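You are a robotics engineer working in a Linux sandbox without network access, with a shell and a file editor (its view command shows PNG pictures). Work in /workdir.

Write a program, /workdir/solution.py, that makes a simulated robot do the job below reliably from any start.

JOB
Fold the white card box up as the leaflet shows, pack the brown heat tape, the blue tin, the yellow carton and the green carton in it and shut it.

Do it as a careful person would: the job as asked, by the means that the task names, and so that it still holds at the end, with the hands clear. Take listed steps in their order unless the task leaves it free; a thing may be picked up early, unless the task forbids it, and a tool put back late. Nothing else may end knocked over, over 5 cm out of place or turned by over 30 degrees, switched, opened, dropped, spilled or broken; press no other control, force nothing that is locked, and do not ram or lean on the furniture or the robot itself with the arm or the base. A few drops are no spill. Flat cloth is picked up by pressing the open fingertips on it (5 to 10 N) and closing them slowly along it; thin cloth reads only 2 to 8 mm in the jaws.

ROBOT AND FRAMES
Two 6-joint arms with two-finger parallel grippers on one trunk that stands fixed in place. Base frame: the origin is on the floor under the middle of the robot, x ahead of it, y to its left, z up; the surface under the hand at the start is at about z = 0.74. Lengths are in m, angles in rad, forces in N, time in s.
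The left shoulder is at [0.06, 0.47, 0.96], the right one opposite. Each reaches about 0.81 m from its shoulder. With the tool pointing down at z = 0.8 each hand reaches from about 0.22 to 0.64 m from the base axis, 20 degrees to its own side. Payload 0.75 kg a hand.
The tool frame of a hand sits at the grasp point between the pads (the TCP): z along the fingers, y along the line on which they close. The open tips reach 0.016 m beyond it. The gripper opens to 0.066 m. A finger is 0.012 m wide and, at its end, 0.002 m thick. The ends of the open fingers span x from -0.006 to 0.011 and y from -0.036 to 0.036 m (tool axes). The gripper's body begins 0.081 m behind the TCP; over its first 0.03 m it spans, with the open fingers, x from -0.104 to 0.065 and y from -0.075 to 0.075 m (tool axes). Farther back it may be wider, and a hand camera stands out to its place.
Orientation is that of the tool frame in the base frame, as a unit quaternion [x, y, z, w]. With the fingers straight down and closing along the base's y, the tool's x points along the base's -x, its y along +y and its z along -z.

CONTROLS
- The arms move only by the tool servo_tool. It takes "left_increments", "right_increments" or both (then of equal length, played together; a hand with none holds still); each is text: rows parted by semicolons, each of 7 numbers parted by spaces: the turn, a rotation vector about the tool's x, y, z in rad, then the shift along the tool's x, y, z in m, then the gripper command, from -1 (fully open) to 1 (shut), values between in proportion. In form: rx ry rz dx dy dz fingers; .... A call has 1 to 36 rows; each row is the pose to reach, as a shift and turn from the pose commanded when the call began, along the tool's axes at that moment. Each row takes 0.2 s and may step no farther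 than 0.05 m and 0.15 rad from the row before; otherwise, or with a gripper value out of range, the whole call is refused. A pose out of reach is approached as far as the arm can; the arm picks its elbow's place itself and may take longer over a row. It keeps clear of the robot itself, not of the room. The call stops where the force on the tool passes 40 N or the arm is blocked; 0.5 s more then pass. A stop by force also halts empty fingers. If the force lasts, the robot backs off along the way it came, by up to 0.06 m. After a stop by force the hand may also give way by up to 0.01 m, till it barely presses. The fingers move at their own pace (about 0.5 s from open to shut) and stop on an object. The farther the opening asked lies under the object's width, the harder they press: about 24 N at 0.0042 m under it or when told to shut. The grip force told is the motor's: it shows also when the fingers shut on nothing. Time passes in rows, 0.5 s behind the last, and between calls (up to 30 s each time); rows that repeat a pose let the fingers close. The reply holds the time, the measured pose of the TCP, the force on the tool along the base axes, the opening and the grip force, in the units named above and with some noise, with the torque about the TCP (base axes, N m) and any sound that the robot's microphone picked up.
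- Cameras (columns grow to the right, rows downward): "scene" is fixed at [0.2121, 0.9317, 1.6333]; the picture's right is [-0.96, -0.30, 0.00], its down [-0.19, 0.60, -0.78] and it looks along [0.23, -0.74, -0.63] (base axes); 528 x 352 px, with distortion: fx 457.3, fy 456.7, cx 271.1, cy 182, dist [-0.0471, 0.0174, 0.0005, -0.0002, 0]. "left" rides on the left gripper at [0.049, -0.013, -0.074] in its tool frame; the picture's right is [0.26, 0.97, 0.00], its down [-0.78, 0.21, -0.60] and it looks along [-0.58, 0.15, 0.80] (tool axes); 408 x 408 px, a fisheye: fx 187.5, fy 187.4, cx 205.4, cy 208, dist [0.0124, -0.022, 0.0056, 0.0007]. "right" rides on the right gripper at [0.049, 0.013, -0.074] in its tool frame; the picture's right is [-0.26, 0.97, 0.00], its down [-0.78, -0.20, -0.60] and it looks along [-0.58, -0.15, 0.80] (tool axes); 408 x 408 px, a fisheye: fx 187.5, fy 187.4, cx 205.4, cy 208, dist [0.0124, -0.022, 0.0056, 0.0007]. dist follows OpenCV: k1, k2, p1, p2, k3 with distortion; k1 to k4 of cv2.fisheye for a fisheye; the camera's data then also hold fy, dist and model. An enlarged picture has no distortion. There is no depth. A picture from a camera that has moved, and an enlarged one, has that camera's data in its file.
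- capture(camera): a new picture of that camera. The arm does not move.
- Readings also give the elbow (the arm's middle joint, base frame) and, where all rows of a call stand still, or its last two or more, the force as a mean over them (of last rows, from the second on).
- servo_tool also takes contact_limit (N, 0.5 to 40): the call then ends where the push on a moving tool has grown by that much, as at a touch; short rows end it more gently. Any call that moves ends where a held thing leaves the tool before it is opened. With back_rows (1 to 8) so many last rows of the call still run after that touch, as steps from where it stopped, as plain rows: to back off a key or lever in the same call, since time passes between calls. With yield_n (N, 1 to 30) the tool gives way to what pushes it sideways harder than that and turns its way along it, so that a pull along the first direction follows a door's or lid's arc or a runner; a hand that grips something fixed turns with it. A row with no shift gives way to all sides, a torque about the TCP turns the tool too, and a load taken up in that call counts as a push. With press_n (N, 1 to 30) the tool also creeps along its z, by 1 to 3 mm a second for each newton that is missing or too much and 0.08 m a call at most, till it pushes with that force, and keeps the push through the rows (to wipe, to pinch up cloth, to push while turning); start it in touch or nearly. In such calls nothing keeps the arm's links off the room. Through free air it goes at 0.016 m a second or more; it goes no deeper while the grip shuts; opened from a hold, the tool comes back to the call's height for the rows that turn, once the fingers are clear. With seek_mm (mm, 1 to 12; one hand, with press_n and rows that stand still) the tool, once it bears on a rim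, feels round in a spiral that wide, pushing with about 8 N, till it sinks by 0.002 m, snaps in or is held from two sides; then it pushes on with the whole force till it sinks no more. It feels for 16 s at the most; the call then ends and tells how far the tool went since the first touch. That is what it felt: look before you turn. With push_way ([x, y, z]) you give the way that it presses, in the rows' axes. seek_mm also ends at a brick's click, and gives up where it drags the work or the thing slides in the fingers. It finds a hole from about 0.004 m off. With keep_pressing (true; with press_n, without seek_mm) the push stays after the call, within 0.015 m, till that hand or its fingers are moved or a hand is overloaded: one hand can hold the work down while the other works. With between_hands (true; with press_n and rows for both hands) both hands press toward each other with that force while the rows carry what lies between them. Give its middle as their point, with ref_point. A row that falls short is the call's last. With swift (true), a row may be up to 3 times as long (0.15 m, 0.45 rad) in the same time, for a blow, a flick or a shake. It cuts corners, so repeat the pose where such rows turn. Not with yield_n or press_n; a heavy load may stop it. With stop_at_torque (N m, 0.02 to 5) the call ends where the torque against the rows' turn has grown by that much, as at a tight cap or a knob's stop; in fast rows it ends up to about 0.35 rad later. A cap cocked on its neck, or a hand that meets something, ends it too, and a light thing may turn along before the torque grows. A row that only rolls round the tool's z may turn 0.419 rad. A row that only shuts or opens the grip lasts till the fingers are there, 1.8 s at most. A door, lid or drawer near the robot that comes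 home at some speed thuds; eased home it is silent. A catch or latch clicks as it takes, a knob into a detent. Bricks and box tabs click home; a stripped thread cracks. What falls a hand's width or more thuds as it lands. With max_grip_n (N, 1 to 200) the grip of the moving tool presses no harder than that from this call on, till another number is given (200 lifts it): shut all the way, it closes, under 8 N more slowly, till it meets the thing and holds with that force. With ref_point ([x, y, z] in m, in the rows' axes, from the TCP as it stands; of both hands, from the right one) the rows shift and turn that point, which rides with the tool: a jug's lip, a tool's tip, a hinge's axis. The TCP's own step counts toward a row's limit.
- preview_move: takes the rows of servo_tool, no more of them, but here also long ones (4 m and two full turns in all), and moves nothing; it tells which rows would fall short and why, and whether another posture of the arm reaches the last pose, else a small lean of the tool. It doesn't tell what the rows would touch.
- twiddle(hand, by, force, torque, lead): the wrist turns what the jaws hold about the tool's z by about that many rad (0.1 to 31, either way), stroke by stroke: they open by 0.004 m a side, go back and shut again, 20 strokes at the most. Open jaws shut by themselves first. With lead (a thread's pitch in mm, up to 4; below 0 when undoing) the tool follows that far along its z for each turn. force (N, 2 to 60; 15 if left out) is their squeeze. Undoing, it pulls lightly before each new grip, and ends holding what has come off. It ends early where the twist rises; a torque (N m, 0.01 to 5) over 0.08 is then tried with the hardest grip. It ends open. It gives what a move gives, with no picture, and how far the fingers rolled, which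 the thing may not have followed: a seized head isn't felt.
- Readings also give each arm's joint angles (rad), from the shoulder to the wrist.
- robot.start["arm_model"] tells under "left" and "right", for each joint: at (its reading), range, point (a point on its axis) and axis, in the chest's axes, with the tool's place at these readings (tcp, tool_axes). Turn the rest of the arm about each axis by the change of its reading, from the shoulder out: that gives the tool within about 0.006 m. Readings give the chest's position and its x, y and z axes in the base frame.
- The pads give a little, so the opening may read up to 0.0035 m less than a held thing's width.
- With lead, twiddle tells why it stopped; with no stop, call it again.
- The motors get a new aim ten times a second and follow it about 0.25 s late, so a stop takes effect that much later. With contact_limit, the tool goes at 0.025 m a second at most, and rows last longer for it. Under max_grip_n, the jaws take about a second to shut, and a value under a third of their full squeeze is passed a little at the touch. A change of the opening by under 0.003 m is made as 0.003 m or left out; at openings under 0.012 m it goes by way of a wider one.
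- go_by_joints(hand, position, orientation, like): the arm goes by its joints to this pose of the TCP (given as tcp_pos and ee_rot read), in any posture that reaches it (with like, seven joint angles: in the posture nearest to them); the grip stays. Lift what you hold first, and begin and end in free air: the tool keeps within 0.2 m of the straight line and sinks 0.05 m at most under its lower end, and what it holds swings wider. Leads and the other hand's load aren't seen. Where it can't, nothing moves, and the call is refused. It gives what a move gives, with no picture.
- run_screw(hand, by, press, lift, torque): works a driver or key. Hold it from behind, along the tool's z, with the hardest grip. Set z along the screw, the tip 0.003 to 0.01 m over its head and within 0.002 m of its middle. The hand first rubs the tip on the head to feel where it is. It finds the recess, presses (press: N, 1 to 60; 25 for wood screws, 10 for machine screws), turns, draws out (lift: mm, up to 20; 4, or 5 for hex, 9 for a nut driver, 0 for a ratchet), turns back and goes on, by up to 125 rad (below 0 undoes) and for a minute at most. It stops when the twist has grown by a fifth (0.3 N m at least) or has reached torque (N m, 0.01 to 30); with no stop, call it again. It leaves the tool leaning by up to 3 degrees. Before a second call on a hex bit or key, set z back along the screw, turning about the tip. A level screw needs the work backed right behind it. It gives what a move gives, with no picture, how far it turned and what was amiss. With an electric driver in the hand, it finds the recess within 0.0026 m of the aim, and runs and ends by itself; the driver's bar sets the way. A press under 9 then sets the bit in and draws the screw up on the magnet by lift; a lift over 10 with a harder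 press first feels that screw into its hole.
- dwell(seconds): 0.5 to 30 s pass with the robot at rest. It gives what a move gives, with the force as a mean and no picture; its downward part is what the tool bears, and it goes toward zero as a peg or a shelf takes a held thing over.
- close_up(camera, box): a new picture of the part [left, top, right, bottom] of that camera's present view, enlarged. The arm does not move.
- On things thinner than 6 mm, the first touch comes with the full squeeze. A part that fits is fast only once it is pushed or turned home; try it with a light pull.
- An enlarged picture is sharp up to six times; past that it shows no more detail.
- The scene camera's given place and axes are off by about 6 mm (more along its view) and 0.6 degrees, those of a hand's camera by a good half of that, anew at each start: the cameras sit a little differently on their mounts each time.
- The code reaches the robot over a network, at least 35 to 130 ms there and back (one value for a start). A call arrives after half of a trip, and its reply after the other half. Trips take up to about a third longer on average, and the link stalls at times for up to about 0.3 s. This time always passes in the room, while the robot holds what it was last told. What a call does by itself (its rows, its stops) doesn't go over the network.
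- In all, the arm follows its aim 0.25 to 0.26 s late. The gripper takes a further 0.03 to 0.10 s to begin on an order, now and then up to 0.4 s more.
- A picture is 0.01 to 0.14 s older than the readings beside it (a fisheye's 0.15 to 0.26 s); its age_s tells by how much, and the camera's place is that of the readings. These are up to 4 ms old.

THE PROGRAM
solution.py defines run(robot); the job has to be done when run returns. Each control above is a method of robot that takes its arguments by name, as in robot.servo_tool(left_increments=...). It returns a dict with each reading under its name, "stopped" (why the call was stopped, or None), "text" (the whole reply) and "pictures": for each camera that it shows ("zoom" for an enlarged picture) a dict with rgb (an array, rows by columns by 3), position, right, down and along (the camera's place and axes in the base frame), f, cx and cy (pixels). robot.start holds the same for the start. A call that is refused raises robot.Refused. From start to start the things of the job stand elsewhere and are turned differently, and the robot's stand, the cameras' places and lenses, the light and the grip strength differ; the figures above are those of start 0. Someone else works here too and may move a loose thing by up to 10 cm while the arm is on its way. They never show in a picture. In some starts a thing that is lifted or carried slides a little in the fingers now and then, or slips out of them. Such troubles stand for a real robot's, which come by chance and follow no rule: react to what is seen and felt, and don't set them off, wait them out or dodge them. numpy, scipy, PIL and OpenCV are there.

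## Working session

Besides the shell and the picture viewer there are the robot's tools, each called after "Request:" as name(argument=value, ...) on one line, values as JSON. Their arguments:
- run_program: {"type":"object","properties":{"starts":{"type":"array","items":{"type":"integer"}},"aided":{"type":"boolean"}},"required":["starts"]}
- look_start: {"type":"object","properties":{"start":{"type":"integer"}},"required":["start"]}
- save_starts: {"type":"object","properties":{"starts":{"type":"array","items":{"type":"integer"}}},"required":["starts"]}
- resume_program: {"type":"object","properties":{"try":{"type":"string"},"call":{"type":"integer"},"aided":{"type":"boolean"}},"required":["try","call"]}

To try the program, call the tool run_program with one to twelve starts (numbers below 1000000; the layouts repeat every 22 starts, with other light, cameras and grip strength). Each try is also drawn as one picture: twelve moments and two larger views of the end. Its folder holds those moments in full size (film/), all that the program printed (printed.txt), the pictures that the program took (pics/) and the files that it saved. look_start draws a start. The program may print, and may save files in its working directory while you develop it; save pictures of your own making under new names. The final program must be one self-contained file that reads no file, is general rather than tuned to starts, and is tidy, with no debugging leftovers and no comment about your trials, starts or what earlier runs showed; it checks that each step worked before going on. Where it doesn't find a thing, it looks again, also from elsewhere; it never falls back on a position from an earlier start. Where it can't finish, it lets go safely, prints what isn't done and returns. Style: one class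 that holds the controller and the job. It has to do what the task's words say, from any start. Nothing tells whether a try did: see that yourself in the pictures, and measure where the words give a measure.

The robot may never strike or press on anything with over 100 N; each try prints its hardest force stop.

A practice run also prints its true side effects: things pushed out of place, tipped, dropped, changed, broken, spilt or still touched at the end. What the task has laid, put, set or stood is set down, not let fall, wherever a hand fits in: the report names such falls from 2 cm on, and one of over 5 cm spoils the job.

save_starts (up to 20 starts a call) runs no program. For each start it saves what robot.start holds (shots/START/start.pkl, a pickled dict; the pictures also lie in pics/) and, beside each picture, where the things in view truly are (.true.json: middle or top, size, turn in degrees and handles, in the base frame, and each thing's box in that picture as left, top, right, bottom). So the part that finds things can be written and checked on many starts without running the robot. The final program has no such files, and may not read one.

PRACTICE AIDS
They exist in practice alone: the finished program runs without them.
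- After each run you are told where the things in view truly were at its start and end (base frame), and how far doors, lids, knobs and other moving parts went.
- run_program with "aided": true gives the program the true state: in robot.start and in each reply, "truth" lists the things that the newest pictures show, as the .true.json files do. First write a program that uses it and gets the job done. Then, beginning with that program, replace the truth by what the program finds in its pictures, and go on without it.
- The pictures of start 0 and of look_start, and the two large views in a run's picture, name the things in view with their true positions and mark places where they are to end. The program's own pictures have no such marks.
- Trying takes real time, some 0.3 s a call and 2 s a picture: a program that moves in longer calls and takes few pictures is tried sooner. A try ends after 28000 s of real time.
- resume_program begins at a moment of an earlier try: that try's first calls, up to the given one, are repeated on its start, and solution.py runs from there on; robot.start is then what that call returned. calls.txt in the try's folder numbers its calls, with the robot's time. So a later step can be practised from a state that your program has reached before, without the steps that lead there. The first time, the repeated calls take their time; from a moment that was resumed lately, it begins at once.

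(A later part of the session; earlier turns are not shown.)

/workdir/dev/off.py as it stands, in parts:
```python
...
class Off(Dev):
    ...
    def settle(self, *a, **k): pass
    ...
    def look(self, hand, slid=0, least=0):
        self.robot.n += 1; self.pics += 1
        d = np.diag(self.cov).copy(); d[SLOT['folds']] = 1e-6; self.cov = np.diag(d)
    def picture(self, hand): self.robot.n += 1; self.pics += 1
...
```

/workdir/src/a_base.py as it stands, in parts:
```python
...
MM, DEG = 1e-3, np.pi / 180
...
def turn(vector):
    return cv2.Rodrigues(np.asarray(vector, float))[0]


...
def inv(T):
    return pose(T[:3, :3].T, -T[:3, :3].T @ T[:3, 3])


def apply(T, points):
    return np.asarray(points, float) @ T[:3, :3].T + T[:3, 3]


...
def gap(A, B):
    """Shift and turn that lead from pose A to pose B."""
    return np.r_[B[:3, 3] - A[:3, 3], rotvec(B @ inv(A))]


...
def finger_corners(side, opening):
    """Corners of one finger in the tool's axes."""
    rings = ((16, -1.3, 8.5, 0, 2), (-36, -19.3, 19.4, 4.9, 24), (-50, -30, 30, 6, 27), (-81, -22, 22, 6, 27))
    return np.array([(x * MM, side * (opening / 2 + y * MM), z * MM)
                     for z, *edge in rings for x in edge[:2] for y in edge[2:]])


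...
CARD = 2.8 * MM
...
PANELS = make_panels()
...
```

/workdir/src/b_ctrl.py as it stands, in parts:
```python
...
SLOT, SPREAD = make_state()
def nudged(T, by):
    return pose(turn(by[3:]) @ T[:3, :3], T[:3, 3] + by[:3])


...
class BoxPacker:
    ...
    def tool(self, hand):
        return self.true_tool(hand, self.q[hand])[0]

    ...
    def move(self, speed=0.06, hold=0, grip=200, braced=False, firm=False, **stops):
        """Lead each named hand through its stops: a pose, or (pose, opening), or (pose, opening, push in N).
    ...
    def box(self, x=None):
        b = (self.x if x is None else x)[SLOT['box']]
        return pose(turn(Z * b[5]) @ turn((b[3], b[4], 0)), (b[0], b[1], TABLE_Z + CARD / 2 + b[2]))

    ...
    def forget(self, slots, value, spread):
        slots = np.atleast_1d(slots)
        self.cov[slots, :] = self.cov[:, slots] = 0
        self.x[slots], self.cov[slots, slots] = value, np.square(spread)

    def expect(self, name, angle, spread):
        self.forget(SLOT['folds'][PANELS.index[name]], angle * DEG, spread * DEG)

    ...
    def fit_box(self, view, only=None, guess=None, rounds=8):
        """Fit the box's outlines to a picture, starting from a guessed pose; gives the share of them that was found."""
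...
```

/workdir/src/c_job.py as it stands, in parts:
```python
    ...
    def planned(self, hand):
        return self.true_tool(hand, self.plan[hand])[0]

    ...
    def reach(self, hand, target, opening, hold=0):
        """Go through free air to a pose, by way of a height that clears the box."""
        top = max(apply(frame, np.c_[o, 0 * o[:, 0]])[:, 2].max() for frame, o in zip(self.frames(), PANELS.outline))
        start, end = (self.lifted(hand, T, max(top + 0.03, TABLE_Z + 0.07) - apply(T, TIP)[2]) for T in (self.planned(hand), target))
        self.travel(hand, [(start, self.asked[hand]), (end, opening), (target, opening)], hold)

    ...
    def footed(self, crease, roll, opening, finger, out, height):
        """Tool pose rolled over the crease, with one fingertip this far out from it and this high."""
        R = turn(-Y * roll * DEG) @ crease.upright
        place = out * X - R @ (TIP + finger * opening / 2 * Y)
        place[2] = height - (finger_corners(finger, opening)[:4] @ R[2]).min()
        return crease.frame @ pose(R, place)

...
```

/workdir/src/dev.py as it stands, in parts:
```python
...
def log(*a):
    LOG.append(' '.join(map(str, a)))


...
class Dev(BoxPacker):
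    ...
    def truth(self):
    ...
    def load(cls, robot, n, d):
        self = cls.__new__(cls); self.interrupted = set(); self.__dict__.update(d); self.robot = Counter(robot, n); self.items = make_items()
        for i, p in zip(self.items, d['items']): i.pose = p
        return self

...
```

```bash
cd /workdir; cat src/a_base.py; cat src/dev.py; cat mk.sh
```

```text
import re
import time
from types import SimpleNamespace

import cv2
import numpy as np
from scipy.spatial.transform import Rotation

MM, DEG = 1e-3, np.pi / 180
X, Y, Z = np.eye(3)
HANDS = ('left', 'right')
OTHER = {'left': 'right', 'right': 'left'}
SIDE = {'left': 1, 'right': -1}
TABLE_Z, TABLE_NEAR = 0.74, 0.3
ANYWHERE = 1.0


# ---------------------------------------------------------------- poses

def unit(v):
    v = np.asarray(v, float)
    return v / np.linalg.norm(v, axis=-1, keepdims=True)


def turn(vector):
    return cv2.Rodrigues(np.asarray(vector, float))[0]


def rotvec(T):
    return Rotation.from_matrix(T[:3, :3]).as_rotvec()


def pose(R=None, p=(0, 0, 0)):
    T = np.eye(4)
    if R is not None:
        T[:3, :3] = R
    T[:3, 3] = p
    return T


def shift(v):
    return pose(None, v)


def inv(T):
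    return pose(T[:3, :3].T, -T[:3, :3].T @ T[:3, 3])


def apply(T, points):
    return np.asarray(points, float) @ T[:3, :3].T + T[:3, 3]


def about(point, axis, angle):
    R = turn(np.asarray(axis, float) * angle)
    return pose(R, point - R @ point)


def gap(A, B):
    """Shift and turn that lead from pose A to pose B."""
    return np.r_[B[:3, 3] - A[:3, 3], rotvec(B @ inv(A))]


def blend(A, B, t):
    g = t * gap(A, B)
    return pose(turn(g[3:]) @ A[:3, :3], A[:3, 3] + g[:3])


def axes(z, x):
    """Tool axes with the fingers along z and the camera's side of the hand towards x."""
    z = unit(z)
    x = unit(x - z * np.dot(x, z))
    return np.c_[x, np.cross(z, x), z]


def wrap(angle):
    return (angle + np.pi) % (2 * np.pi) - np.pi


# ---------------------------------------------------------------- arms

JOINTS = [0, 1, 3, 4, 5, 6]
STIFFNESS = np.array([48, 200, 205, 20, 37, 14.0])
JAW_MAX, WRIST_REACH = 66 * MM, 0.598
TIP = np.array([3.6, 0, 16]) * MM


def make_arm(model, chest):
    at, limits, point, axis = (np.array(model[key], float)[JOINTS] for key in ('at', 'range', 'point', 'axis'))
    tool = pose(Rotation.from_matrix(np.array(model['tool_axes']).T).as_matrix(), model['tcp'])
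    return SimpleNamespace(at=at, limits=limits, point=apply(chest, point), tool=chest @ tool,
                           axis=np.array([unit(chest[:3, :3] @ a) for a in axis]))


def forward(arm, q):
    """Tool pose, Jacobian and the joints' places at these joint angles."""
    T, directions, points = np.eye(4), [], []
    for point, axis, angle in zip(arm.point, arm.axis, q - arm.at):
        directions.append(T[:3, :3] @ axis)
        points.append(T[:3, :3] @ point + T[:3, 3])
        T = T @ about(point, axis, angle)
    T, directions, points = T @ arm.tool, np.array(directions), np.array(points)
    return T, np.vstack([np.cross(directions, T[:3, 3] - points).T, directions.T]), points


def in_reach(arm, tool):
    """Whether the wrist gets there with the elbow short of straight and the shoulder short of its stop."""
    wrist = apply(tool, -0.2 * Z) - arm.point[1]
    span = np.linalg.norm(wrist)
    return span < WRIST_REACH - 5 * MM and np.arcsin(wrist[2] / span) + np.arccos((span + 0.0036 / span) / 0.612) > 13.5 * DEG


def servo_lag(arm, q, sense):
    """How far each joint's aim has to lead it, against sag and against friction in the given sense."""
    T, _, points = forward(arm, q)
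    out = np.array([np.cos(q[0]) * X + np.sin(q[0]) * np.cross(arm.axis[0], X)])[0]
    levers = (np.array([points[2], points[3], points[4], T[:3, 3]]) - points[1]) @ out
    load = levers @ (6.4, 4.4, 5.9, 3.2)
    sag = np.array([0, 0.73 - 0.16 * load, 0.08, 0, 0, 0])
    return (sag + sense * np.array([0.26, 0.26 + 0.06 * load, 0.38, 0.12, 0.12, 0.25])) * DEG


def finger_corners(side, opening):
    """Corners of one finger in the tool's axes."""
    rings = ((16, -1.3, 8.5, 0, 2), (-36, -19.3, 19.4, 4.9, 24), (-50, -30, 30, 6, 27), (-81, -22, 22, 6, 27))
    return np.array([(x * MM, side * (opening / 2 + y * MM), z * MM)
                     for z, *edge in rings for x in edge[:2] for y in edge[2:]])


def finger_points(opening, sides=(1, -1)):
    """Points along the edges of the fingers' wedges, in the tool's axes."""
    rings = np.array([finger_corners(side, opening).reshape(4, 4, 3) for side in sides])
    t = np.linspace(0, 1, 27)[:, None, None, None]
    return (rings[:, 0] + t * (rings[:, 1] - rings[:, 0])).reshape(-1, 3)


def make_hand_body():
    """Points that fill the gripper's rail, its two camera housings and its palm, in the tool's axes."""
    blocks = (((-30, 30), (-75, 75), (-110, -81)), ((-106, -55), (-22, 22), (-135, -84)),
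              ((30, 65), (-25, 25), (-100, -66)), ((-40, 40), (-40, 40), (-200, -110)), ((-30, 30), (-55, 55), (-81, -45)))
    grids = [np.meshgrid(*[np.linspace(a, b, (b - a) // 16 + 2) for a, b in block]) for block in blocks]
    return np.concatenate([np.reshape(grid, (3, -1)).T for grid in grids]) * MM


HAND_BODY = make_hand_body()


def finger_rims(opening):
    """Points on the fingertips' outline as the hand's camera sees it, with the direction of each."""
    points, directions = [], []
    for s in (1, -1):
        near, far = (np.array([x * MM, s * opening / 2, 16 * MM]) for x in (8.5, -1.3))
        for start, way, first, last, sense in ((near + s * 2 * MM * Y, (0.21, s * 0.42, -1), 2, 26, s),
                                               (far, (-0.346, s * 0.095, -1), 2, 40, -s), (near, -X, 1.5, 8.3, -s)):
            points += [start + np.array(way) * t * MM for t in np.linspace(first, last, 14)]
            directions += [sense * unit(way)] * 14
    return np.array(points), np.array(directions)


# ---------------------------------------------------------------- cameras

def make_view(picture):
    rgb = np.asarray(picture['rgb'])
    frame = Rotation.from_matrix(np.c_[picture['right'], picture['down'], picture['along']]).as_matrix()
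    return SimpleNamespace(rgb=rgb, size=np.array(rgb.shape[1::-1]), told=pose(frame, picture['position']),
                           f=np.array([picture['f'], picture.get('fy', picture['f'])]),
                           centre=np.array([picture['cx'], picture['cy']]),
                           dist=np.asarray(picture.get('dist', np.zeros(5)), float),
                           fisheye=picture.get('model') == 'fisheye')


def project(view, camera, points):
    P = apply(inv(camera), points)
    k, xy = view.dist, P[..., :2]
    if view.fisheye:
        r = np.maximum(np.linalg.norm(xy, axis=-1, keepdims=True), 1e-9)
        a = np.arctan2(r, P[..., 2:])
        b = np.minimum(a, 1.4) ** 2
        xy = xy / r * a * (1 + b * (k[0] + b * (k[1] + b * (k[2] + b * k[3]))))
    else:
        xy = xy / np.maximum(P[..., 2:], 1e-3)
        r2 = np.minimum((xy ** 2).sum(-1, keepdims=True), 1.5)
        xy = xy * (1 + r2 * (k[0] + r2 * (k[1] + r2 * k[4]))) + 2 * xy * (xy @ k[[3, 2]])[..., None] + r2 * k[[3, 2]]
    return xy * view.f + view.centre


def project_with_slope(view, camera, points):
    pixels = project(view, camera, points)
    return pixels, np.stack([(project(view, camera, points + 1e-5 * e) - pixels) / 1e-5 for e in (X, Y, Z)], 2)


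def shows(view, pixels, margin=3):
    inside = ((pixels > margin) & (pixels < view.size - 1 - margin)).all(-1)
    if view.fisheye:
        inside &= np.linalg.norm(pixels - view.centre, axis=-1) < 0.5 * view.size[0] + 10 - margin
    return inside


def sample(image, pixels):
    grid = pixels.reshape(len(pixels), -1, 2).astype(np.float32)
    values = cv2.remap(image, grid, None, cv2.INTER_LINEAR, borderMode=cv2.BORDER_REPLICATE)
    return values.reshape(pixels.shape[:-1] + image.shape[2:])


def plan_view(view, camera, centre, half, cell):
    """A level grid about a point, its pixels in the picture, and which of them are free to see."""
    steps = np.arange(-half, half + 1) * cell
    grid = centre + np.stack([*np.meshgrid(steps, steps), np.zeros((len(steps),) * 2)], -1)
    pixels = project(view, camera, grid)
    return grid, pixels, shows(view, pixels) & (sample(view.mask, pixels) == 0)


def cast(points, eye, height):
    """Where the rays from the eye through these points meet a level plane."""
    return (eye + (points - eye) * (height - eye[2]) / np.minimum(points[:, 2:] - eye[2], -1e-3))[:, :2]


def best_match(image, kernel, allowed=True):
    """The greatest correlation with a kernel of odd size, and the allowed cell that it is centred on."""
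    padded = cv2.copyMakeBorder(image.astype(np.float32), *[len(kernel) // 2] * 4, cv2.BORDER_CONSTANT)
    score = np.where(allowed, cv2.matchTemplate(padded, kernel.astype(np.float32), cv2.TM_CCORR), -np.inf)
    return score.max(), np.unravel_index(score.argmax(), score.shape)


def find_falls(image, pixels, normals, reach, least, either=False):
    """Along each normal: the offset in pixels of the likeliest fall in the image, and its depth (0 for none)."""
    most = np.ceil(np.max(reach)) + 2
    offsets = np.arange(-most, most + 0.1, 0.5)
    along = normals[:, ::-1] * (1, -1)
    profile = sum(sample(image, (pixels + k * along)[:, None] + normals[:, None] * offsets[:, None]) for k in (-1, 0, 1)) / 3
    fall, offsets = profile[:, :-4] - profile[:, 4:], offsets[3:-3]
    fall = np.where(np.reshape(either, (-1, 1)), np.abs(fall), fall)
    left, mid, right = fall[:, :-2], fall[:, 1:-1], fall[:, 2:]
    reach = np.reshape(reach, (-1, 1))
    peak = (mid >= left) & (mid > right) & (mid > least) & (np.abs(offsets) <= reach)
    rows, best = np.arange(len(pixels)), (peak * np.minimum(mid, 4 * least) * np.exp(-(offsets / reach) ** 2)).argmax(1)
    a, b, c = left[rows, best], mid[rows, best], right[rows, best]
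    return offsets[best] + 0.25 * np.clip((c - a) / np.maximum(2 * b - a - c, 1e-6), -1, 1), b * peak[rows, best]


# ---------------------------------------------------------------- the box

CARD = 2.8 * MM
SIDE_U, EAR_V = 81.6 * MM, 68.4 * MM
FRONT = ('front', 'top', 'inner')
LOCKED = (90, 79, 101)
FRONT_SHAPES = DEG * np.array([LOCKED] + [(front, top, bend - top) for front in range(0, 76, 3) for bend in range(0, 141, 3)
                                          for top in [min(0.55 * bend, 57)]])
FRONT_HOLD = dict(u=0, v=-0.05, lean=40, opening=25 * MM, force=15)
FINGER_SPOTS = np.array([(138, 30, 0), (138, 55, 0), (126, -190, 0), (126, -213, 0), (0, 172, 0)]) * MM


def blank_panels():
    """name: (parent, point on its crease, way out from the crease, outline), in mm on the flat blank.

    u runs across the blank, v from the lid to the front wall; a name that ends in + lies at positive u."""
    def both(half):
        return half + [(-u, v) for u, v in reversed(half)]

    panels = {
        'base': (None, (0, 0), (0, 1), both([(81.6, -71.6), (81.6, 71.6)])),
        'front': ('base', (0, 71.6), (0, 1), both([(82.3, 71.6), (82.3, 109.7)])),
        'top': ('front', (0, 109.7), (0, 1), both([(78.2, 109.7), (78.2, 116.4)])),
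        'inner': ('top', (0, 116.4), (0, 1), both([(78.2, 116.4), (75.2, 151.5)])),
        'back': ('base', (0, -71.6), (0, -1), both([(81.3, -109.7), (81.3, -71.6)])),
        'lid': ('back', (0, -109.7), (0, -1), both([(77.3, -242.6), (77.3, -109.7)])),
        'flap': ('lid', (0, -242.6), (0, -1), both([(60.3, -271.9), (71.8, -242.6)])),
    }
    half = {
        'side': ('base', (81.6, 0), (1, 0), [(81.6, -68.4), (118.6, -68.4), (118.6, 68.4), (81.6, 68.4)]),
        'front ear': ('side', (100, 68.4), (0, 1),
                      [(84.1, 68.4), (116.8, 68.4), (116.8, 96.6), (106.8, 116.4), (84.1, 116.4)]),
        'back ear': ('side', (100, -68.4), (0, -1),
                     [(84.1, -113.2), (106.8, -113.2), (116.8, -93.2), (116.8, -68.4), (84.1, -68.4)]),
        'wing': ('lid', (77.3, -176), (1, 0), [(77.3, -235), (106.6, -223.9), (106.6, -148), (101, -136.9),
                                               (94.7, -127.7), (88.4, -120.6), (83, -116.9), (77.3, -115.8)]),
    }
    for name, (parent, point, way, outline) in half.items():
        for s, mark in ((1, '+'), (-1, '-')):
            panels[name + mark] = (parent + mark if parent == 'side' else parent, (s * point[0], point[1]),
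                                   (s * way[0], way[1]), [(s * u, v) for u, v in outline[::s]])
    return panels


def make_panels():
    """The box as rigid panels on creases; its frame sits in the middle of the base's thickness."""
    drawn = blank_panels()
    names = list(drawn)
    P = SimpleNamespace(names=names, index={name: i for i, name in enumerate(names)})
    P.parent = [P.index.get(p[0]) for p in drawn.values()]
    P.pivot = np.array([[*p[1], 0] for p in drawn.values()]) * MM
    P.way = np.array([[*p[2], 0] for p in drawn.values()], float)
    P.axis = np.cross(P.way, Z)
    P.outline = [np.array(p[3]) * MM for p in drawn.values()]
    P.outward = [np.array([unit((b - a)[::-1] * (1, -1)) for a, b in zip(o, np.roll(o, -1, 0))]) for o in P.outline]
    rings = [np.concatenate([np.linspace(a, b, 6, endpoint=False) for a, b in zip(o, np.roll(o, -1, 0))]) for o in P.outline]
    P.faces = [np.array([np.c_[ring, np.full(len(ring), w)] for w in (-CARD / 2, CARD / 2)]) for ring in rings]
    P.moved_by = np.zeros((len(names),) * 2)
    for i in range(1, len(names)):
        P.moved_by[i] = P.moved_by[P.parent[i]]
        P.moved_by[i, i] = 1
    return P


PANELS = make_panels()


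def covers(i, points, grow=0.0):
    outward = PANELS.outward[i]
    return (points[:, :2] @ outward.T - (PANELS.outline[i] * outward).sum(1) < grow).all(1)


def make_rims():
    """Points along the panels' rims on the flat blank; those on a crease name the panel that turns about it."""
    lines = [(i, a, b) for i, o in enumerate(PANELS.outline) for a, b in zip(o, np.roll(o, -1, 0))]
    for u in (26.4, -62.6):
        slot = np.array([(u, 62.6), (u, 67.2), (u + 36.2, 67.2), (u + 36.2, 62.6)]) * MM
        lines += [(0, a, b) for a, b in zip(slot, np.roll(slot, -1, 0))]
        lines.append((PANELS.index['inner'], np.array([u + 33, 154.5]) * MM, np.array([u + 3, 154.5]) * MM))
    rims = []
    for i, a, b in lines:
        along, n = unit(b - a), max(1, int(np.linalg.norm(b - a) / (4 * MM)))
        for p in a + (b - a) * ((np.arange(n) + 0.5) / n)[:, None]:
            beyond = (p + 0.5 * MM * along[::-1] * (1, -1))[None]
            across = [j for j in range(len(PANELS.names)) if j != i and covers(j, beyond)[0]]
            crease = 0 if not across else i if PANELS.parent[i] == across[0] else across[0]
            if not (0.15 < p[1] < 0.153 and 0.025 < abs(p[0]) < 0.064):
                rims.append([i, crease, *p, 0, *along, 0])
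    rims = np.array(rims)
    return SimpleNamespace(panel=rims[:, 0].astype(int), crease=rims[:, 1].astype(int), at=rims[:, 2:5], along=rims[:, 5:])


RIMS = make_rims()


def panel_frames(box, folds):
    """For each panel, the map from the flat blank to where it is now."""
    frames = [box]
    for i in range(1, len(PANELS.names)):
        frames.append(frames[PANELS.parent[i]] @ about(PANELS.pivot[i], PANELS.axis[i], folds[i]))
    return np.array(frames)


def hidden_by_box(frames, eye, points, own=None, grow=0.5 * MM):
    hidden = np.zeros(len(points), bool)
    for i, frame in enumerate(frames):
        back = inv(frame)
        e, p = apply(back, eye), apply(back, points)
        for w in (-0.45 * CARD, 0.45 * CARD):
            t = (w - e[2]) / (p[:, 2] - e[2] + 1e-12)
            hidden |= (t > 0) & (t < 0.998) & covers(i, e + t[:, None] * (p - e), grow) & (own != i)
    return hidden


def seen_rims(frames, eye, only=None):
    """The box's visible outlines: cut rims of the faces that look at the eye, and creases that turn away from it.

    Gives their places, directions along and outward, panels, and whether card lies against card there."""
    pivots = np.einsum('nij,nj->ni', frames[:, :3, :3], PANELS.pivot) + frames[:, :3, 3]
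    heights = ((eye - pivots) * frames[:, :3, 2]).sum(1)
    turns_away = heights * heights[[0] + PANELS.parent[1:]] < 0
    pick = (RIMS.crease == 0) | (RIMS.crease == RIMS.panel) & turns_away[RIMS.panel]
    if only is not None:
        pick &= only[RIMS.panel]
    panel, cut = RIMS.panel[pick], RIMS.crease[pick] == 0
    R = frames[panel, :3, :3]
    points = np.einsum('nij,nj->ni', R, RIMS.at[pick]) + frames[panel, :3, 3]
    along = np.einsum('nij,nj->ni', R, RIMS.along[pick])
    rays, beyond = unit(points - eye), np.cross(along, R[:, :, 2])
    outward = unit(np.cross(along, rays))
    outward *= np.sign((outward * beyond).sum(1))[:, None]
    points = points + np.where(cut[:, None], np.sign(heights[panel])[:, None] * R[:, :, 2], outward) * CARD / 2
    seen = ~hidden_by_box(frames, eye, points + ~cut[:, None] * outward * 1.5 * MM, panel)
    flutes = cut & ((rays * beyond).sum(1) < -0.25)
    seen &= ~cut | flutes | (np.abs((rays * R[:, :, 2]).sum(1)) > 0.04)
    faint = ~flutes & hidden_by_box(frames, eye, points + 2 * MM * outward + rays, panel)
    return points[seen], along[seen], outward[seen], panel[seen], faint[seen]


def silhouette(view, camera, frames, only):
    """Where these panels cover the picture."""
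    image = np.zeros(view.rgb.shape[:2], np.uint8)
    for i in np.flatnonzero(only):
        pixels = project(view, camera, apply(frames[i], PANELS.faces[i]))
        for face in np.round(8 * np.clip(pixels, -2000, 2000)).astype(np.int32):
            cv2.fillPoly(image, [face], 1, shift=3)
    return image


def distance_to_box(frames, points):
    """How near the nearest of these points comes to the card."""
    least = np.inf
    for frame, outline, outward in zip(frames, PANELS.outline, PANELS.outward):
        p = apply(inv(frame), points)
        beside = np.maximum((p[:, :2] @ outward.T - (outline * outward).sum(1)).max(1), 0)
        least = min(least, np.hypot(beside, np.maximum(np.abs(p[:, 2]) - CARD / 2, 0)).min())
    return least


# ---------------------------------------------------------------- the things to pack

ITEM_HEIGHT, CARRY, ITEM_GRIP = 16 * MM, 47 * MM, 18


def make_items():
    """Each with its outline (x along its length), its place in the box, and a test of its colour.

    The tests take log(red / green) and log(green / blue) against the white card and are positive on the thing."""
    def yellowish(r, g):
        return g - 0.62 - 3 * np.maximum(r - 0.2, 0)

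    circle = np.array([(np.cos(a), np.sin(a)) for a in np.arange(20) * np.pi / 10])
    square = np.array([(1, 1), (-1, 1), (-1, -1), (1, -1)])
    listed = (('brown heat tape', circle, (47, 47), 30, (-30, 28), lambda r, g: np.min([2 * (r - 0.6 * g - 0.07), g, 0.5 - r], 0)),
              ('blue tin', circle, (45, 45), 0, (31, 29), lambda r, g: np.minimum(-r - 0.14, 0.02 - g)),
              ('yellow carton', square, (56, 34), 0, (-31, -30), lambda r, g: yellowish(r, g) / 3),
              ('green carton', square, (62, 38), 0, (31, -30), lambda r, g: np.minimum(-r - 0.08, g - 0.04)))
    return [SimpleNamespace(name=name, round=shape is circle, outline=shape * size * MM / 2, width=size[1] * MM,
                            hole=hole * MM, span=(hole + 6 if hole else 16) * MM,
                            slot=np.array(slot) * MM, colour=colour, pose=None)
            for name, shape, size, hole, slot, colour in listed]


def item_corners(item, place, height=0.0):
    return apply(place, np.c_[item.outline, np.full(len(item.outline), height)])


def item_rim(item, place):
    corners = item_corners(item, place)
    return np.concatenate([t * corners + (1 - t) * np.roll(corners, 1, 0) for t in np.arange(0, 1, 1 if item.round else 0.2)])


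def distance_to_item(item, points, place=None):
    p = apply(inv(item.pose if place is None else place), points)
    if item.round:
        beside = np.linalg.norm(p[:, :2], axis=1) - item.width / 2
    else:
        beside = (np.abs(p[:, :2]) - item.outline[0]).max(1)
    return np.maximum(beside, p[:, 2] - ITEM_HEIGHT).min()


# ================================================================ development only
import pickle, os, sys, traceback
np.set_printoptions(precision=1, suppress=True, linewidth=200, floatmode='fixed')
TRUE_NAMES = {'front wall': 'front', 'wall top': 'top', 'inner wall': 'inner', 'back wall': 'back', 'lid': 'lid', 'lid flap': 'flap',
              'left side': 'side+', 'right side': 'side-', 'left front ear': 'front ear+', 'right front ear': 'front ear-',
              'left back ear': 'back ear+', 'right back ear': 'back ear-', 'left lid wing': 'wing+', 'right lid wing': 'wing-'}
SNAPS, LOOKS, LOG = {}, [], []
HELP, PEEK = False, True


def log(*a):
    LOG.append(' '.join(map(str, a)))


class Counter:
    def __init__(self, robot, n=0):
        self._r, self.n, self.last = robot, n, robot.start
        self.start, self.Refused = robot.start, robot.Refused

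    def __getattr__(self, k):
        def f(**kw):
            self.n += 1
            self.last = getattr(self._r, k)(**kw)
            return self.last
        return f


class Dev(BoxPacker):
    verbose, stage = False, 0

    def truth(self):
        out = {}
        for t in self.robot.last.get('truth') or []:
            n = t['name'].replace('white card box ', '')
            if n in TRUE_NAMES: out[TRUE_NAMES[n]] = t['now']
            elif t['name'] == 'white card box': out['box'] = t
            else: out[t['name']] = t
        return out

    def note_drift(self, hand, off):
        if (off > (4 * MM, .7 * DEG)).any(): log('   #%d drift %s %.1f mm %.2f deg' % (self.robot.n, hand[0], off[0] / MM, off[1] / DEG))

    def picture(self, hand):
        self.view = BoxPacker.picture(self, hand)
        return self.view

    def look(self, hand, slid=3 * MM, least=0.5):
        before = pickle.dumps(self.state()); failed = None; who = sys._getframe(1).f_code.co_name
        try: BoxPacker.look(self, hand, slid, least)
        except Setback as e: failed = e
        t, view, b = self.truth(), self.view, self.x[SLOT['box']]
        share = self.share
        LOOKS.append(dict(n=self.robot.n, who=who, hand=hand, slid=slid, state=before, truth=t))
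        s = '#%d %s %s %.0f %.0f %.1f fit %.2f/%.0f' % (self.robot.n, who, hand[0], b[0] * 1000, b[1] * 1000, b[5] / DEG, share, view.rims.weight.sum())
        if 'box' in t:
            c = t['box']['centre']; yaw = wrap((t['box']['yaw'] - 180) * DEG)
            s += ' (T%+.0f %+.0f %+.0f%s)' % ((c[0] - b[0]) * 1000, (c[1] - b[1]) * 1000, (yaw - b[5]) / DEG, ' tilt %s' % t['box']['tilt'] if t['box']['tilt'] else '')
        bad = False
        for n in PANELS.names[1:]:
            a = t.get(n, self.fold(n)); said = self.__dict__.setdefault('said', {})
            off = n in t and abs(self.fold(n) - a) > 2.5
            if abs(a - said.get(n, 0)) > 1.4 or off:
                s += ' | %s %s%.0f' % (n, '%.0f/T' % self.fold(n) if off else '' if n in t else '~', a); said[n] = a
            if HELP and n in t and abs(self.fold(n) - a) > 4: self.expect(n, a, 1.5); bad = True
        log(s + (' FAILED' if failed else '')); self.snap()
        if failed or bad: self.overlay(view, who)
        if failed and HELP and 'box' in t and np.linalg.norm(b[:2] - c[:2]) < .015 and slid < .03:
            for n in PANELS.names[1:]:
                if n in t: self.expect(n, t[n], 1)
            self.fit_box(view); failed = None
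        if failed: raise failed
        return view

    def overlay(self, view, tag):
        im = cv2.resize(view.rgb[:, :, ::-1], None, fx=2, fy=2, interpolation=cv2.INTER_CUBIC)
        if hasattr(view, 'hit'):
            for p, hit in zip(view.rims.pixels, view.hit):
                cv2.circle(im, tuple(int(round((c + .5) * 2 - .5)) for c in p), 1, (0, 200, 0) if hit else (0, 0, 255), -1)
        cv2.imwrite('o%03d_%s.jpg' % (self.robot.n, tag), im)

    def peek(self, hand, tag):
        if not PEEK: return
        n0 = len(self.heard); self.listen(self.robot.capture(camera=hand)); tag += self.heard[n0:]; t = self.truth(); said = self.__dict__.setdefault('said', {}); s = ''
        for n in PANELS.names[1:]:
            if n in t and abs(t[n] - said.get(n, 0)) > 1.4: s += ' | %s %.0f' % (n, t[n]); said[n] = t[n]
        if 'box' in t:
            d = (t['box']['centre'][:2] - self.box()[:2, 3]) * 1000
            s += ' (T%+.0f %+.0f%s)' % (*d, ' tilt %s' % t['box']['tilt'] if t['box']['tilt'] else '')
        log('  #%d %s%s' % (self.robot.n, tag, s)); self.snap()

    def tell(self, item, place, fill):
        t = self.truth().get(item.name); s = ''
        if t: s = ' (T%+.0f %+.0f %+.0f%s tilt %s)' % (*(t['centre'] - place[:3, 3] - .008 * Z) * 1000, '' if item.round else ' %+.0f' % (wrap(2 * (t['yaw'] * DEG - rotvec(place)[2])) / 2 / DEG), t['tilt'])
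        log('  #%d %s %s %.0f %.0f fill %.2f%s box %s' % (self.robot.n, sys._getframe(1 + (sys._getframe(1).f_code.co_name == 'see_again')).f_code.co_name, item.name.split()[0], *place[:2, 3] * 1000, fill, s, apply(inv(self.box()), place[:3, 3])[:2] * 1000))

    def note_plan(self, item, p):
        log('  plan', item.name, p.hand, 'heading %.0f>%.0f lean %d>%d cost %.0f' % (p.heading / DEG, p.turned / DEG, p.lean, p.end, p.cost))

    def after_call(self, aims):
        self.snap()
        if self.verbose:
            B = self.box()
            log('  #%d' % self.robot.n, *['%s tip %s miss %s w %.1f/%.0fN F %s' % (h[0], apply(inv(B) @ self.tool(h), TIP) * 1000, B[:3, :3].T @ self.miss(h) * 1000, self.opening[h] * 1000, self.reply[h + '_grip_force'], B[:3, :3].T @ self.reply[h + '_force']) for h in aims])
        for line in self.reply['text'].split('\n'):
            if any(w in line for w in ('sound', 'click', 'thud', 'heard', 'short')): log('  #%d' % self.robot.n, line[:200])
        if self.reply['stopped']: log('  #%d STOP' % self.robot.n, [f.name for f in traceback.extract_stack()][-5:-2], self.reply['stopped'][:100])

    def state(self):
        d = {k: v for k, v in self.__dict__.items() if k not in ('robot', 'view', 'reply', 'items')}
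        d['reply'] = {k: v for k, v in self.reply.items() if k not in ('pictures', 'truth', 'arm_model')}
        d['items'] = [i.pose for i in self.items]
        return d

    def snap(self):
        SNAPS[self.robot.n] = pickle.dumps((self.robot.n, self.state()))

    def save(self, tag):
        self.snap(); log('CHECKPOINT', tag, 'call', self.robot.n, 't', self.reply['time_s'])
        import zlib
        open('snaps.z', 'wb').write(zlib.compress(pickle.dumps((SNAPS, LOOKS)), 1)); open('log.txt', 'w').write('\n'.join(LOG) + '\n')

    @classmethod
    def load(cls, robot, n, d):
        self = cls.__new__(cls); self.interrupted = set(); self.__dict__.update(d); self.robot = Counter(robot, n); self.items = make_items()
        for i, p in zip(self.items, d['items']): i.pose = p
        return self

    def note(self, tag, hand, expect=None):
        B = self.box()[:3, :3].T
        log('   #%d %s %s w %.1f%s/%.0fN miss %s F %s' % (self.robot.n, tag, hand[0], self.opening[hand] * 1000, '' if expect is None else '(%.1f)' % (expect * 1000), self.reply[hand + '_grip_force'], B @ self.miss(hand) * 1000, np.round(B @ self.reply[hand + '_force']).astype(int)))

    def go(self, last=7):
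        for k, (what, step) in enumerate(self.steps()):
            if self.stage <= k < last:
                step(); self.stage = k + 1; self.save(what)
        if last == 7: self.withdraw()


def run(robot):
    j = Dev.load(robot, *pickle.loads(CK)) if 'CK' in globals() else Dev(Counter(robot))
    try:
        job(j)
    except Exception as e:
        log(traceback.format_exc()[-900:]); print('FAIL stage', j.stage, repr(e))
    j.save('end')
#!/bin/bash
# mk.sh exp.py [run_folder_prefix call]: builds a development solution.py
cd /workdir
cat src/[a-c]_*.py src/dev.py > solution.py
if [ -n "$2" ]; then python3 -c "
import sys,zlib,base64,pickle,glob
d=pickle.loads(zlib.decompress(open(glob.glob('runs/$2*/snaps.z')[0],'rb').read()))[0][int('$3')]
print('import zlib,base64\nCK=zlib.decompress(base64.b64decode(%r))'%base64.b64encode(zlib.compress(d)))" >> solution.py; fi
cat $1 >> solution.py
python3 -m py_compile solution.py
```

```bash
cd /workdir; cat exp/e50.py exp/e42.py exp/all.py; grep -n "wing+" runs/074_start25/log.txt | head -8; sed -n '/#43[0-9] /,/#452 /p' runs/074_start25/log.txt | cut -c1-170 | head -24
```

```text
def job(j):
    j.prepare_table(); j.stage = 1; j.save('room')
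    j.fold_sides(); j.save('sides')
    j.lift_rim('left', FRONT[1:], 41.8 * MM, 36, towards=-X)
    j.stand_by('left')
    j.slide_box(j.places[1])
    j.crease_lid(); j.save('lid')
    j.withdraw()
    for h in HANDS: j.note('rest', h)


def job(j):
    j.free_x = .6
    j.go()


def job(j):
    j.go()
213:   #435 hover wing+ r w 37.8/0N miss [2.0 0.2 1.7] F [ 0  0 -4]
214:   #437 squeezed wing+ r w 37.3(39.4)/9N miss [ 1.2  1.0 -1.0] F [10  6 18]
217:   #442 hover wing+ r w 39.5/0N miss [ 0.6 -0.5  0.2] F [13  9 -5]
218:   #444 squeezed wing+ r w 36.5(39.3)/11N miss [ 1.5  1.3 -0.8] F [11  8 23]
221:   #450 hover wing+ r w 39.4/0N miss [-1.7  0.0  0.9] F [ 9  8 -5]
222:   #452 squeezed wing+ r w 38.6(39.4)/8N miss [-0.4 -0.0 -1.1] F [ 8  6 21]
225:   #458 hover wing+ r w 39.2/0N miss [-1.0  1.2 -1.1] F [3 3 2]
226:   #460 squeezed wing+ r w 37.3(39.4)/12N miss [ 2.5  0.0 -0.9] F [10  6 25]
#432 lever_up r 388 113 3.6 fit 0.83/133 (T-2 +0 +0) | inner ~86
   #435 hover wing+ r w 37.8/0N miss [2.0 0.2 1.7] F [ 0  0 -4]
   #437 squeezed wing+ r w 37.3(39.4)/9N miss [ 1.2  1.0 -1.0] F [10  6 18]
   #438 top r w 28.6(36.2)/0N miss [-1.3  1.0 -3.3] F [ 3  4 21]
#440 stroke r 387 113 2.7 fit 0.76/129 (T-2 +1 +0)
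   #442 hover wing+ r w 39.5/0N miss [ 0.6 -0.5  0.2] F [13  9 -5]
   #444 squeezed wing+ r w 36.5(39.3)/11N miss [ 1.5  1.3 -0.8] F [11  8 23]
   #445 top r w 26.2(36.0)/0N miss [-1.4  1.2 -3.9] F [ 3  4 23]
#447 stroke r 384 112 1.3 fit 0.80/130 (T-2 +1 -0)
   #450 hover wing+ r w 39.4/0N miss [-1.7  0.0  0.9] F [ 9  8 -5]
   #452 squeezed wing+ r w 38.6(39.4)/8N miss [-0.4 -0.0 -1.1] F [ 8  6 21]
```

```bash
cd /workdir; cat exp/lev.py exp/e52.py | head -90; python3 - <<'E'
import json,glob
d=json.load(open(glob.glob('shots/3/pics/*scene.true.json')[0]))
for t in d[:]:
    if 'wing' in t['name'] or t['name']=='white card box': print(t)
E
```

```text
def tips(j, hand, c):
    t = [apply(inv(c.frame) @ j.tool(hand), finger_corners(f, j.opening[hand])[:4]) for f in (c.inner, c.outer)]
    return '[w %.1f %2.0fN z %.1f %.1f Fz %.0f]' % (j.opening[hand] * 1000, j.reply[hand + '_grip_force'], t[0][:, 2].min() * 1000, t[1][:, 2].min() * 1000, j.reply[hand + '_force'][2])


def lever(self, hand, name, width, high, low=-3.3, slow=0, span=3, more=0, squeeze=16, reserve=8, inset=9, first=16, speed=.07, tn=None, **how):
    inset, press, start = inset * MM, -first * Z, 0
    s = ''

    def rim(roll, angle):
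        corner = turn(-Y * angle * DEG) @ (width, 0, -CARD / 2) - (-inset, 0, CARD / 2)
        across, _, up = turn(Y * roll * DEG) @ corner
        return across - 0.095 * max(up, 0), up

    def stroke(roll, more):
        angles = np.arange(roll, roll + 90)
        opening = rim(roll, angles[np.argmin([abs(rim(roll, a)[1] - rim(low, start)[1]) for a in angles])])[0]
        return self.footed(crease, roll, opening - MM, crease.inner, -inset - MM, CARD / 2), opening - reserve * MM, press - more * Z

    crease, opening, wide = self.crease(name, **how), rim(-3, start)[0], width + inset + 8 * MM
    outside = opening - inset
    above = self.footed(crease, -7, opening, crease.outer, outside + 4 * MM, 25 * MM)
    if np.linalg.norm(gap(self.planned(hand), above)[:3]) > 30 * MM:
        self.reach(hand, above, opening, hold=2)
        self.look(hand)
        crease = self.crease(name, **how)
    self.move(speed=0.06, **{hand: [(self.footed(crease, -7, opening, crease.outer, outside + 4 * MM, h * MM), opening) for h in (22, 12)]})
    bite = self.footed(crease, low, opening, crease.inner, -inset - MM, CARD / 2)
    self.move(speed=0.02, hold=1, **{hand: [self.footed(crease, -7, opening, crease.outer, outside + 4 * MM, -CARD / 2),
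                                            self.footed(crease, -6, opening, crease.outer, outside - MM, -CARD / 2),
                                            bite, (bite, opening, press / 2), (bite, opening, press)]})
    self.play({hand: [(self.plan[hand], opening - reserve * MM, press)]}, hold=3, max_grip_n=squeeze)
    s += tips(self, hand, crease)
    r0 = low
    if slow:
        self.move(speed=0.07, hold=1, grip=squeeze, **{hand: [stroke(roll, more) for roll in np.linspace(low, low + span, slow + 1)[1:]]})
        s += tips(self, hand, crease); r0 = low + span
    self.move(speed=speed, hold=1, grip=squeeze, **{hand: [stroke(roll, more) for roll in np.linspace(r0, high, 5)[1:]]})
    s += tips(self, hand, crease)
    self.robot.capture(camera=hand); t = self.truth(); got = sum(t.get(n, -99) for n in (tn or [name]))
    self.move(speed=speed, grip=squeeze, **{hand: [stroke(roll, more) for roll in np.linspace(high, 2, 3)[1:]]})
    self.play({hand: [(self.plan[hand], wide, press * t) for t in (1, 0.6, 0.3, 0)]})
    self.move(speed=0.1, hold=2, **{hand: [(self.footed(crease, 0, wide, crease.inner, -inset - 2 * MM, 4 * MM), wide),
                                           self.footed(crease, 0, wide, crease.inner, -inset - 2 * MM, 25 * MM)]})
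    self.expect(name, 1, 2)
    self.look(hand, 5 * MM); LOG.pop()
    return '%4.1f %s x %.0f rest %s' % (got, s, self.box()[0, 3] * 1000, self.truth().get(name))


def trials(j, hand, name, width, base, variants):
    for v in variants:
        try:
            log(name, lever(j, hand, name, width, **{**base, **v}), v)
        except Setback as e:
            log(name, 'SETBACK', e, v); j.let_go(hand)
        if np.linalg.norm(gap(j.box(), j.place)[:2]) > 12 * MM:
            n = len(LOG); j.slide_box(j.place); del LOG[n:]


def job(j):
    j.place = j.box()
    trials(j, 'left', 'side+', 37 * MM, dict(high=12, along=0.045, lean=10), [
        {}, dict(slow=8), dict(more=8), dict(slow=8, more=8), dict(lean=2), dict(lean=2, slow=8, more=8),
        dict(squeeze=10), dict(squeeze=10, slow=8, more=8), dict(squeeze=24, slow=8, more=8), dict(low=-4.5, slow=10, span=4, more=8)])Traceback (most recent call last):
  File "<stdin>", line 3, in <module>
KeyError: slice(None, None, None)
```

```bash
cd /workdir
cat > exp/lv2.py <<'E'


def where(j, hand, c, name, zoom=False):
    keep = j.x.copy(), j.cov.copy()
    view = j.picture(hand); t = j.truth()
    if name in t: j.expect(name, t[name], .5)
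    j.forget(SLOT['jitter'], 0, np.r_[[2 * MM] * 3, [1 * DEG] * 3])
    only = np.array([n in ('lid', 'flap', 'wing+', 'wing-', 'back') for n in PANELS.names]) if 'side' not in name else None
    share = j.fit_box(view, only, rounds=10)
    read = j.tool(hand); tool = nudged(read, j.x[SLOT['jitter']])
    fr = j.box() @ inv(j.box(keep[0])) @ c.frame
    def tips(T, fr):
        out = []
        for f in (c.inner, c.outer):
            p = apply(inv(fr) @ T, finger_corners(f, j.opening[hand])[:4]) * 1000
            out += [p[[0, 2], 0].mean(), p[:, 2].min() + 1.4]
        return out
    a, b = tips(tool, fr), tips(read, c.frame)
    j.x, j.cov = keep
    if zoom: j.robot.close_up(camera=hand, box=[130, 130, 290, 290])
    return 'ang %s w %.1f/%2.0fN pin u %.1f z %.1f | out u %.1f z %.1f || read %.1f %.1f | %.1f %.1f fit %.2f F %s' % (
        t.get(name), j.opening[hand] * 1000, j.reply[hand + '_grip_force'], *a, *b, share, np.round(j.reply[hand + '_force']).astype(int))


def lever(self, hand, name, width, start=0, low=-4, squeeze=11, press=15, inset=10, rolls=(-2, 0, 3, 7, 12), zoom=False, **how):
    inset *= MM

    def rim(roll, angle):
        corner = turn(-Y * angle * DEG) @ (width, 0, -CARD / 2) - (-inset, 0, CARD / 2)
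        across, _, up = turn(Y * roll * DEG) @ corner
        return across - 0.095 * max(up, 0), up

    def pinned(roll, opening, height=CARD / 2):
        return self.footed(crease, roll, opening, crease.inner, -inset - MM, height)

    def stroke(roll, force=press):
        angles = np.arange(roll, roll + 90)
        opening = rim(roll, angles[np.argmin([abs(rim(roll, a)[1] - rim(low, start)[1]) for a in angles])])[0]
        return pinned(roll, opening - MM), opening - 9 * MM, -force * Z

    def beside(roll, off, height):
        return self.footed(crease, roll, opening, crease.outer, opening - inset + off, height), opening

    def say(tag):
        log('  #%d %-8s' % (self.robot.n + 1, tag), where(self, hand, crease, name, zoom))

    crease, opening = self.crease(name, **how), rim(low, start)[0]
    if np.linalg.norm(gap(self.planned(hand), beside(-7, 6 * MM, 25 * MM)[0])[:3]) > 30 * MM:
        self.reach(hand, *beside(-7, 6 * MM, 25 * MM), hold=2)
        self.look(hand)
        crease = self.crease(name, **how)
    self.move(speed=0.06, hold=1, **{hand: [beside(-7, 6 * MM, height * MM) for height in (22, 9, 6)]})
    self.settle(hand, within=MM)
    say('hover')
    self.move(speed=0.02, hold=2, firm=True, **{hand: [beside(-7, 5 * MM, -CARD / 2), beside(-6, -MM, -CARD / 2)]
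                                                + [(pinned(low - 0.3, opening), opening, -force * Z) for force in (0, 7, press)]})
    say('pressed')
    self.move(speed=0.07, hold=3, firm=True, grip=squeeze, **{hand: stroke(low)})
    say('squeezed')
    last = low
    for roll in rolls:
        self.move(speed=0.07, firm=True, hold=1, grip=squeeze, **{hand: [stroke(r) for r in np.linspace(last, roll, 4)[1:]]})
        say('roll %d' % roll); last = roll
        if self.reply[hand + '_grip_force'] < 2: break
    widths = np.linspace(self.opening[hand], opening + 8 * MM, 6)
    self.move(speed=0.1, hold=2, grip=squeeze, **{hand: [(pinned(8, w), w, -force * Z) for w, force in zip(widths, (7, 4, 2, 0, 0, 0))]
                                                  + [pinned(6, widths[-1], 5 * MM), pinned(0, widths[-1], 35 * MM)]})
    self.expect(name, 2, 4)
    self.look(hand, 5 * MM)
E
cat > exp/e70.py <<'E'


def job(j):
    for v in ({}, dict(press=8, squeeze=7), dict(low=-6)):
        log(v)
        lever(j, 'right', 'wing+', 29.3 * MM, towards=-Y, along=.025, lean=8, **v)
E
cat exp/lv2.py exp/e70.py > tmp/e.py; ./mk.sh tmp/e.py 074_start25 432
```

```text
(no output)
```

Request:
resume_program(try="074_start25", call=432, aided=true)

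```text
start 25: the program ran to its end; ended at 891 s after 58 calls; force stops 0; side effects: none; picture: runs/075_start25/film.png
truly, at the start (base frame, m): white card box middle [0.328, 0.158, 0.741], turned -169.0 degrees; brown heat tape middle [0.544, 0.257, 0.748], turned -73.0 degrees; white card box inside top [0.328, 0.157, 0.743], turned -169.0 degrees; blue tin middle [0.514, 0.136, 0.748], turned -29.0 degrees; yellow carton middle [0.548, 0.042, 0.748], turned 96.0 degrees; green carton middle [0.522, -0.09, 0.748], turned 74.0 degrees; white card box front wall middle [0.31, 0.247, 0.741], turned to -0.0 degrees (shut 90.0, open 0.0); white card box lid middle [0.363, -0.014, 0.741], turned to 0.0 degrees (shut 90.0, open 0.0); white card box wall top middle [0.305, 0.269, 0.741], turned to 0.0 degrees (shut 90.0, open 0.0); white card box lid flap middle [0.379, -0.094, 0.741], turned to 0.0 degrees (shut 90.0, open 0.0); white card box left front ear middle [0.408, 0.268, 0.741], turned to 0.0 degrees (shut 90.0, open 0.0); white card box inner wall middle [0.301, 0.291, 0.741], turned to 0.0 degrees (shut 90.0, open 0.0); white card box right lid wing middle [0.274, -0.035, 0.741], turned to 0.0 degrees (shut 90.0, open 0.0); white card box left side middle [0.426, 0.178, 0.741], turned to 0.0 degrees (shut 90.0, open 0.0); white card box left lid wing middle [0.453, 0.001, 0.741], turned to 0.0 degrees (shut 90.0, open 0.0); white card box back wall middle [0.346, 0.069, 0.741], turned to -0.0 degrees (shut 90.0, open 0.0)
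truly, at the end (base frame, m): white card box middle [0.378, 0.111, 0.742], turned -179.0 degrees; brown heat tape middle [0.544, 0.257, 0.748], turned -73.0 degrees; white card box inside top [0.378, 0.109, 0.743], turned -179.0 degrees; blue tin middle [0.564, 0.137, 0.748], turned -29.0 degrees; yellow carton middle [0.548, 0.042, 0.748], turned 96.0 degrees; green carton middle [0.55, -0.093, 0.748], turned 73.0 degrees; white card box left lid wing middle [0.473, -0.066, 0.742], turned to 0.9 degrees (shut 90.0, open 0.0); white card box lid middle [0.381, -0.065, 0.741], turned to 0.0 degrees (shut 90.0, open 0.0); white card box lid flap middle [0.383, -0.146, 0.742], turned to 0.4 degrees (shut 90.0, open 0.0); folded pink t-shirt middle [0.401, 0.444, 0.771], turned -89.0 degrees; white card box left back ear middle [0.439, 0.044, 0.761], turned to 89.3 degrees (shut 90.0, open 0.0); folded grey t-shirt middle [0.398, 0.447, 0.75], turned -91.0 degrees; white card box back wall middle [0.38, 0.02, 0.742], turned to -0.0 degrees (shut 90.0, open 0.0); white card box right lid wing middle [0.306, -0.069, 0.756], turned to 94.2 degrees (shut 90.0, open 0.0); white card box left side middle [0.46, 0.113, 0.761], turned to 88.9 degrees (shut 90.0, open 0.0); white card box right back ear middle [0.32, 0.041, 0.76], turned to 89.5 degrees (shut 90.0, open 0.0)
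truly, parts that move: white card box front wall turns from 90 (shut) to 0 (open) degrees: -0 at the start, -0.2 to 90.7 on the way, 89.2 at the end; white card box lid turns from 90 (shut) to 0 (open) degrees: 0 at the start, -0.3 to 0.3 on the way, 0 at the end; white card box wall top turns from 90 (shut) to 0 (open) degrees: 0 at the start, 0 to 98 on the way, 90.2 at the end; white card box lid flap turns from 90 (shut) to 0 (open) degrees: 0 at the start, 0 to 0.4 on the way, 0.4 at the end; white card box left front ear turns from 90 (shut) to 0 (open) degrees: 0 at the start, -27.9 to 164.5 on the way, 89.5 at the end; white card box inner wall turns from 90 (shut) to 0 (open) degrees: 0 at the start, 0 to 110.6 on the way, 88.8 at the end; white card box right lid wing turns from 90 (shut) to 0 (open) degrees: 0 at the start, 0 to 172 on the way, 94.2 at the end; white card box left side turns from 90 (shut) to 0 (open) degrees: 0 at the start, 0 to 145.9 on the way, 88.9 at the end
```

```bash
cd /workdir; cut -c1-170 runs/075_start25/log.txt
```

```text
{}
  #436 hover    ang 0.6 w 37.8/ 0N pin u -2.7 z 11.8 | out u 34.9 z 7.0 || read -2.9 11.1 | 34.6 6.3 fit 0.93 F [4 4 2]
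  #438 pressed  ang 0.5 w 37.8/ 0N pin u -9.0 z 2.5 | out u 28.7 z -0.3 || read -9.5 1.7 | 28.2 -0.9 fit 0.93 F [ 3  2 20]
  #440 squeezed ang 0.5 w 37.4/ 9N pin u -9.1 z 2.3 | out u 28.2 z -0.3 || read -9.5 1.6 | 27.8 -0.9 fit 0.92 F [ 5  3 20]
  #442 roll -2  ang 2.6 w 37.3/ 9N pin u -9.2 z 2.4 | out u 28.1 z 0.9 || read -9.6 1.6 | 27.7 0.2 fit 0.92 F [11  8 21]
  #444 roll 0   ang 5.3 w 37.2/ 9N pin u -9.1 z 2.4 | out u 28.1 z 2.3 || read -9.5 1.7 | 27.7 1.8 fit 0.92 F [10  8 20]
  #446 roll 3   ang 8.9 w 37.0/10N pin u -9.1 z 2.2 | out u 27.9 z 4.0 || read -9.5 1.5 | 27.5 3.5 fit 0.94 F [11  8 19]
  #448 roll 7   ang 13.6 w 36.8/ 8N pin u -9.2 z 2.1 | out u 27.4 z 6.4 || read -9.6 1.3 | 27.0 5.8 fit 0.92 F [11  8 18]
  #450 roll 12  ang 0.3 w 28.5/ 0N pin u -9.1 z 2.4 | out u 18.8 z 8.2 || read -9.2 1.5 | 18.7 7.6 fit 0.94 F [ 8  6 19]
#452 lever r 386 112 3.0 fit 0.78/128 (T-2 +1 +0)
{'press': 8, 'squeeze': 7}
  #456 hover    ang 0.3 w 39.3/ 0N pin u -1.6 z 14.0 | out u 37.5 z 9.1 || read -1.8 13.6 | 37.2 8.7 fit 0.95 F [-2 -1 -5]
  #458 pressed  ang 0.3 w 39.2/ 0N pin u -8.9 z 2.6 | out u 30.2 z -0.4 || read -8.9 2.0 | 30.2 -0.8 fit 0.93 F [ 5  4 12]
  #460 squeezed ang 0.4 w 37.0/ 8N pin u -8.6 z 2.5 | out u 28.3 z -0.2 || read -8.0 1.9 | 28.9 -0.7 fit 0.93 F [ 9  8 10]
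  #462 roll -2  ang 2.6 w 36.9/ 8N pin u -8.6 z 2.5 | out u 28.3 z 1.0 || read -7.9 1.8 | 29.0 0.5 fit 0.93 F [10  7 10]
  #464 roll 0   ang 5.4 w 36.8/ 7N pin u -8.6 z 2.4 | out u 28.2 z 2.4 || read -8.1 1.8 | 28.7 1.9 fit 0.94 F [ 9  7 11]
  #466 roll 3   ang 8.9 w 36.6/ 7N pin u -8.5 z 2.4 | out u 28.1 z 4.1 || read -7.9 1.7 | 28.7 3.7 fit 0.92 F [ 8  7 11]
  #468 roll 7   ang 11.9 w 36.5/ 6N pin u -8.5 z 2.1 | out u 27.7 z 6.4 || read -7.9 1.5 | 28.3 6.1 fit 0.94 F [11 10  8]
  #470 roll 12  ang 0.2 w 30.5/ 0N pin u -8.7 z 2.4 | out u 21.2 z 8.8 || read -7.6 1.7 | 22.2 8.3 fit 0.94 F [ 7  6 10]
#472 lever r 384 112 2.1 fit 0.73/134 (T-1 +1 -0)
{'low': -6}
  #476 hover    ang 0.2 w 39.5/ 0N pin u -4.5 z 12.9 | out u 34.7 z 7.7 || read -4.9 12.3 | 34.3 7.2 fit 0.95 F [0 0 2]
  #478 pressed  ang 0.2 w 39.0/ 0N pin u -8.1 z 3.6 | out u 30.7 z -0.3 || read -8.2 3.0 | 30.6 -0.8 fit 0.93 F [ 9  7 22]
  #480 squeezed ang 0.0 w 31.0/ 3N pin u -2.5 z 2.5 | out u 28.4 z -0.4 || read -1.9 2.0 | 29.0 -0.8 fit 0.91 F [-1 -2 20]
  #482 roll -2  ang 3.0 w 30.8/ 3N pin u -2.3 z 2.4 | out u 28.5 z 1.4 || read -1.7 1.6 | 29.1 0.7 fit 0.94 F [13  9 19]
  #484 roll 0   ang 5.4 w 30.7/ 2N pin u -2.3 z 2.6 | out u 28.4 z 2.8 || read -1.8 2.0 | 28.9 2.3 fit 0.92 F [13  9 18]
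  #486 roll 3   ang 7.7 w 30.7/ 2N pin u -2.6 z 2.4 | out u 28.1 z 4.1 || read -2.1 1.6 | 28.6 3.5 fit 0.94 F [13 10 17]
  #488 roll 7   ang 0.9 w 28.9/ 0N pin u -2.5 z 2.1 | out u 26.2 z 5.6 || read -2.2 1.5 | 26.5 5.2 fit 0.94 F [11  9 18]
#490 lever r 379 110 1.2 fit 0.83/127 (T-1 +1 -0)
CHECKPOINT end call 490 t 891.3
```

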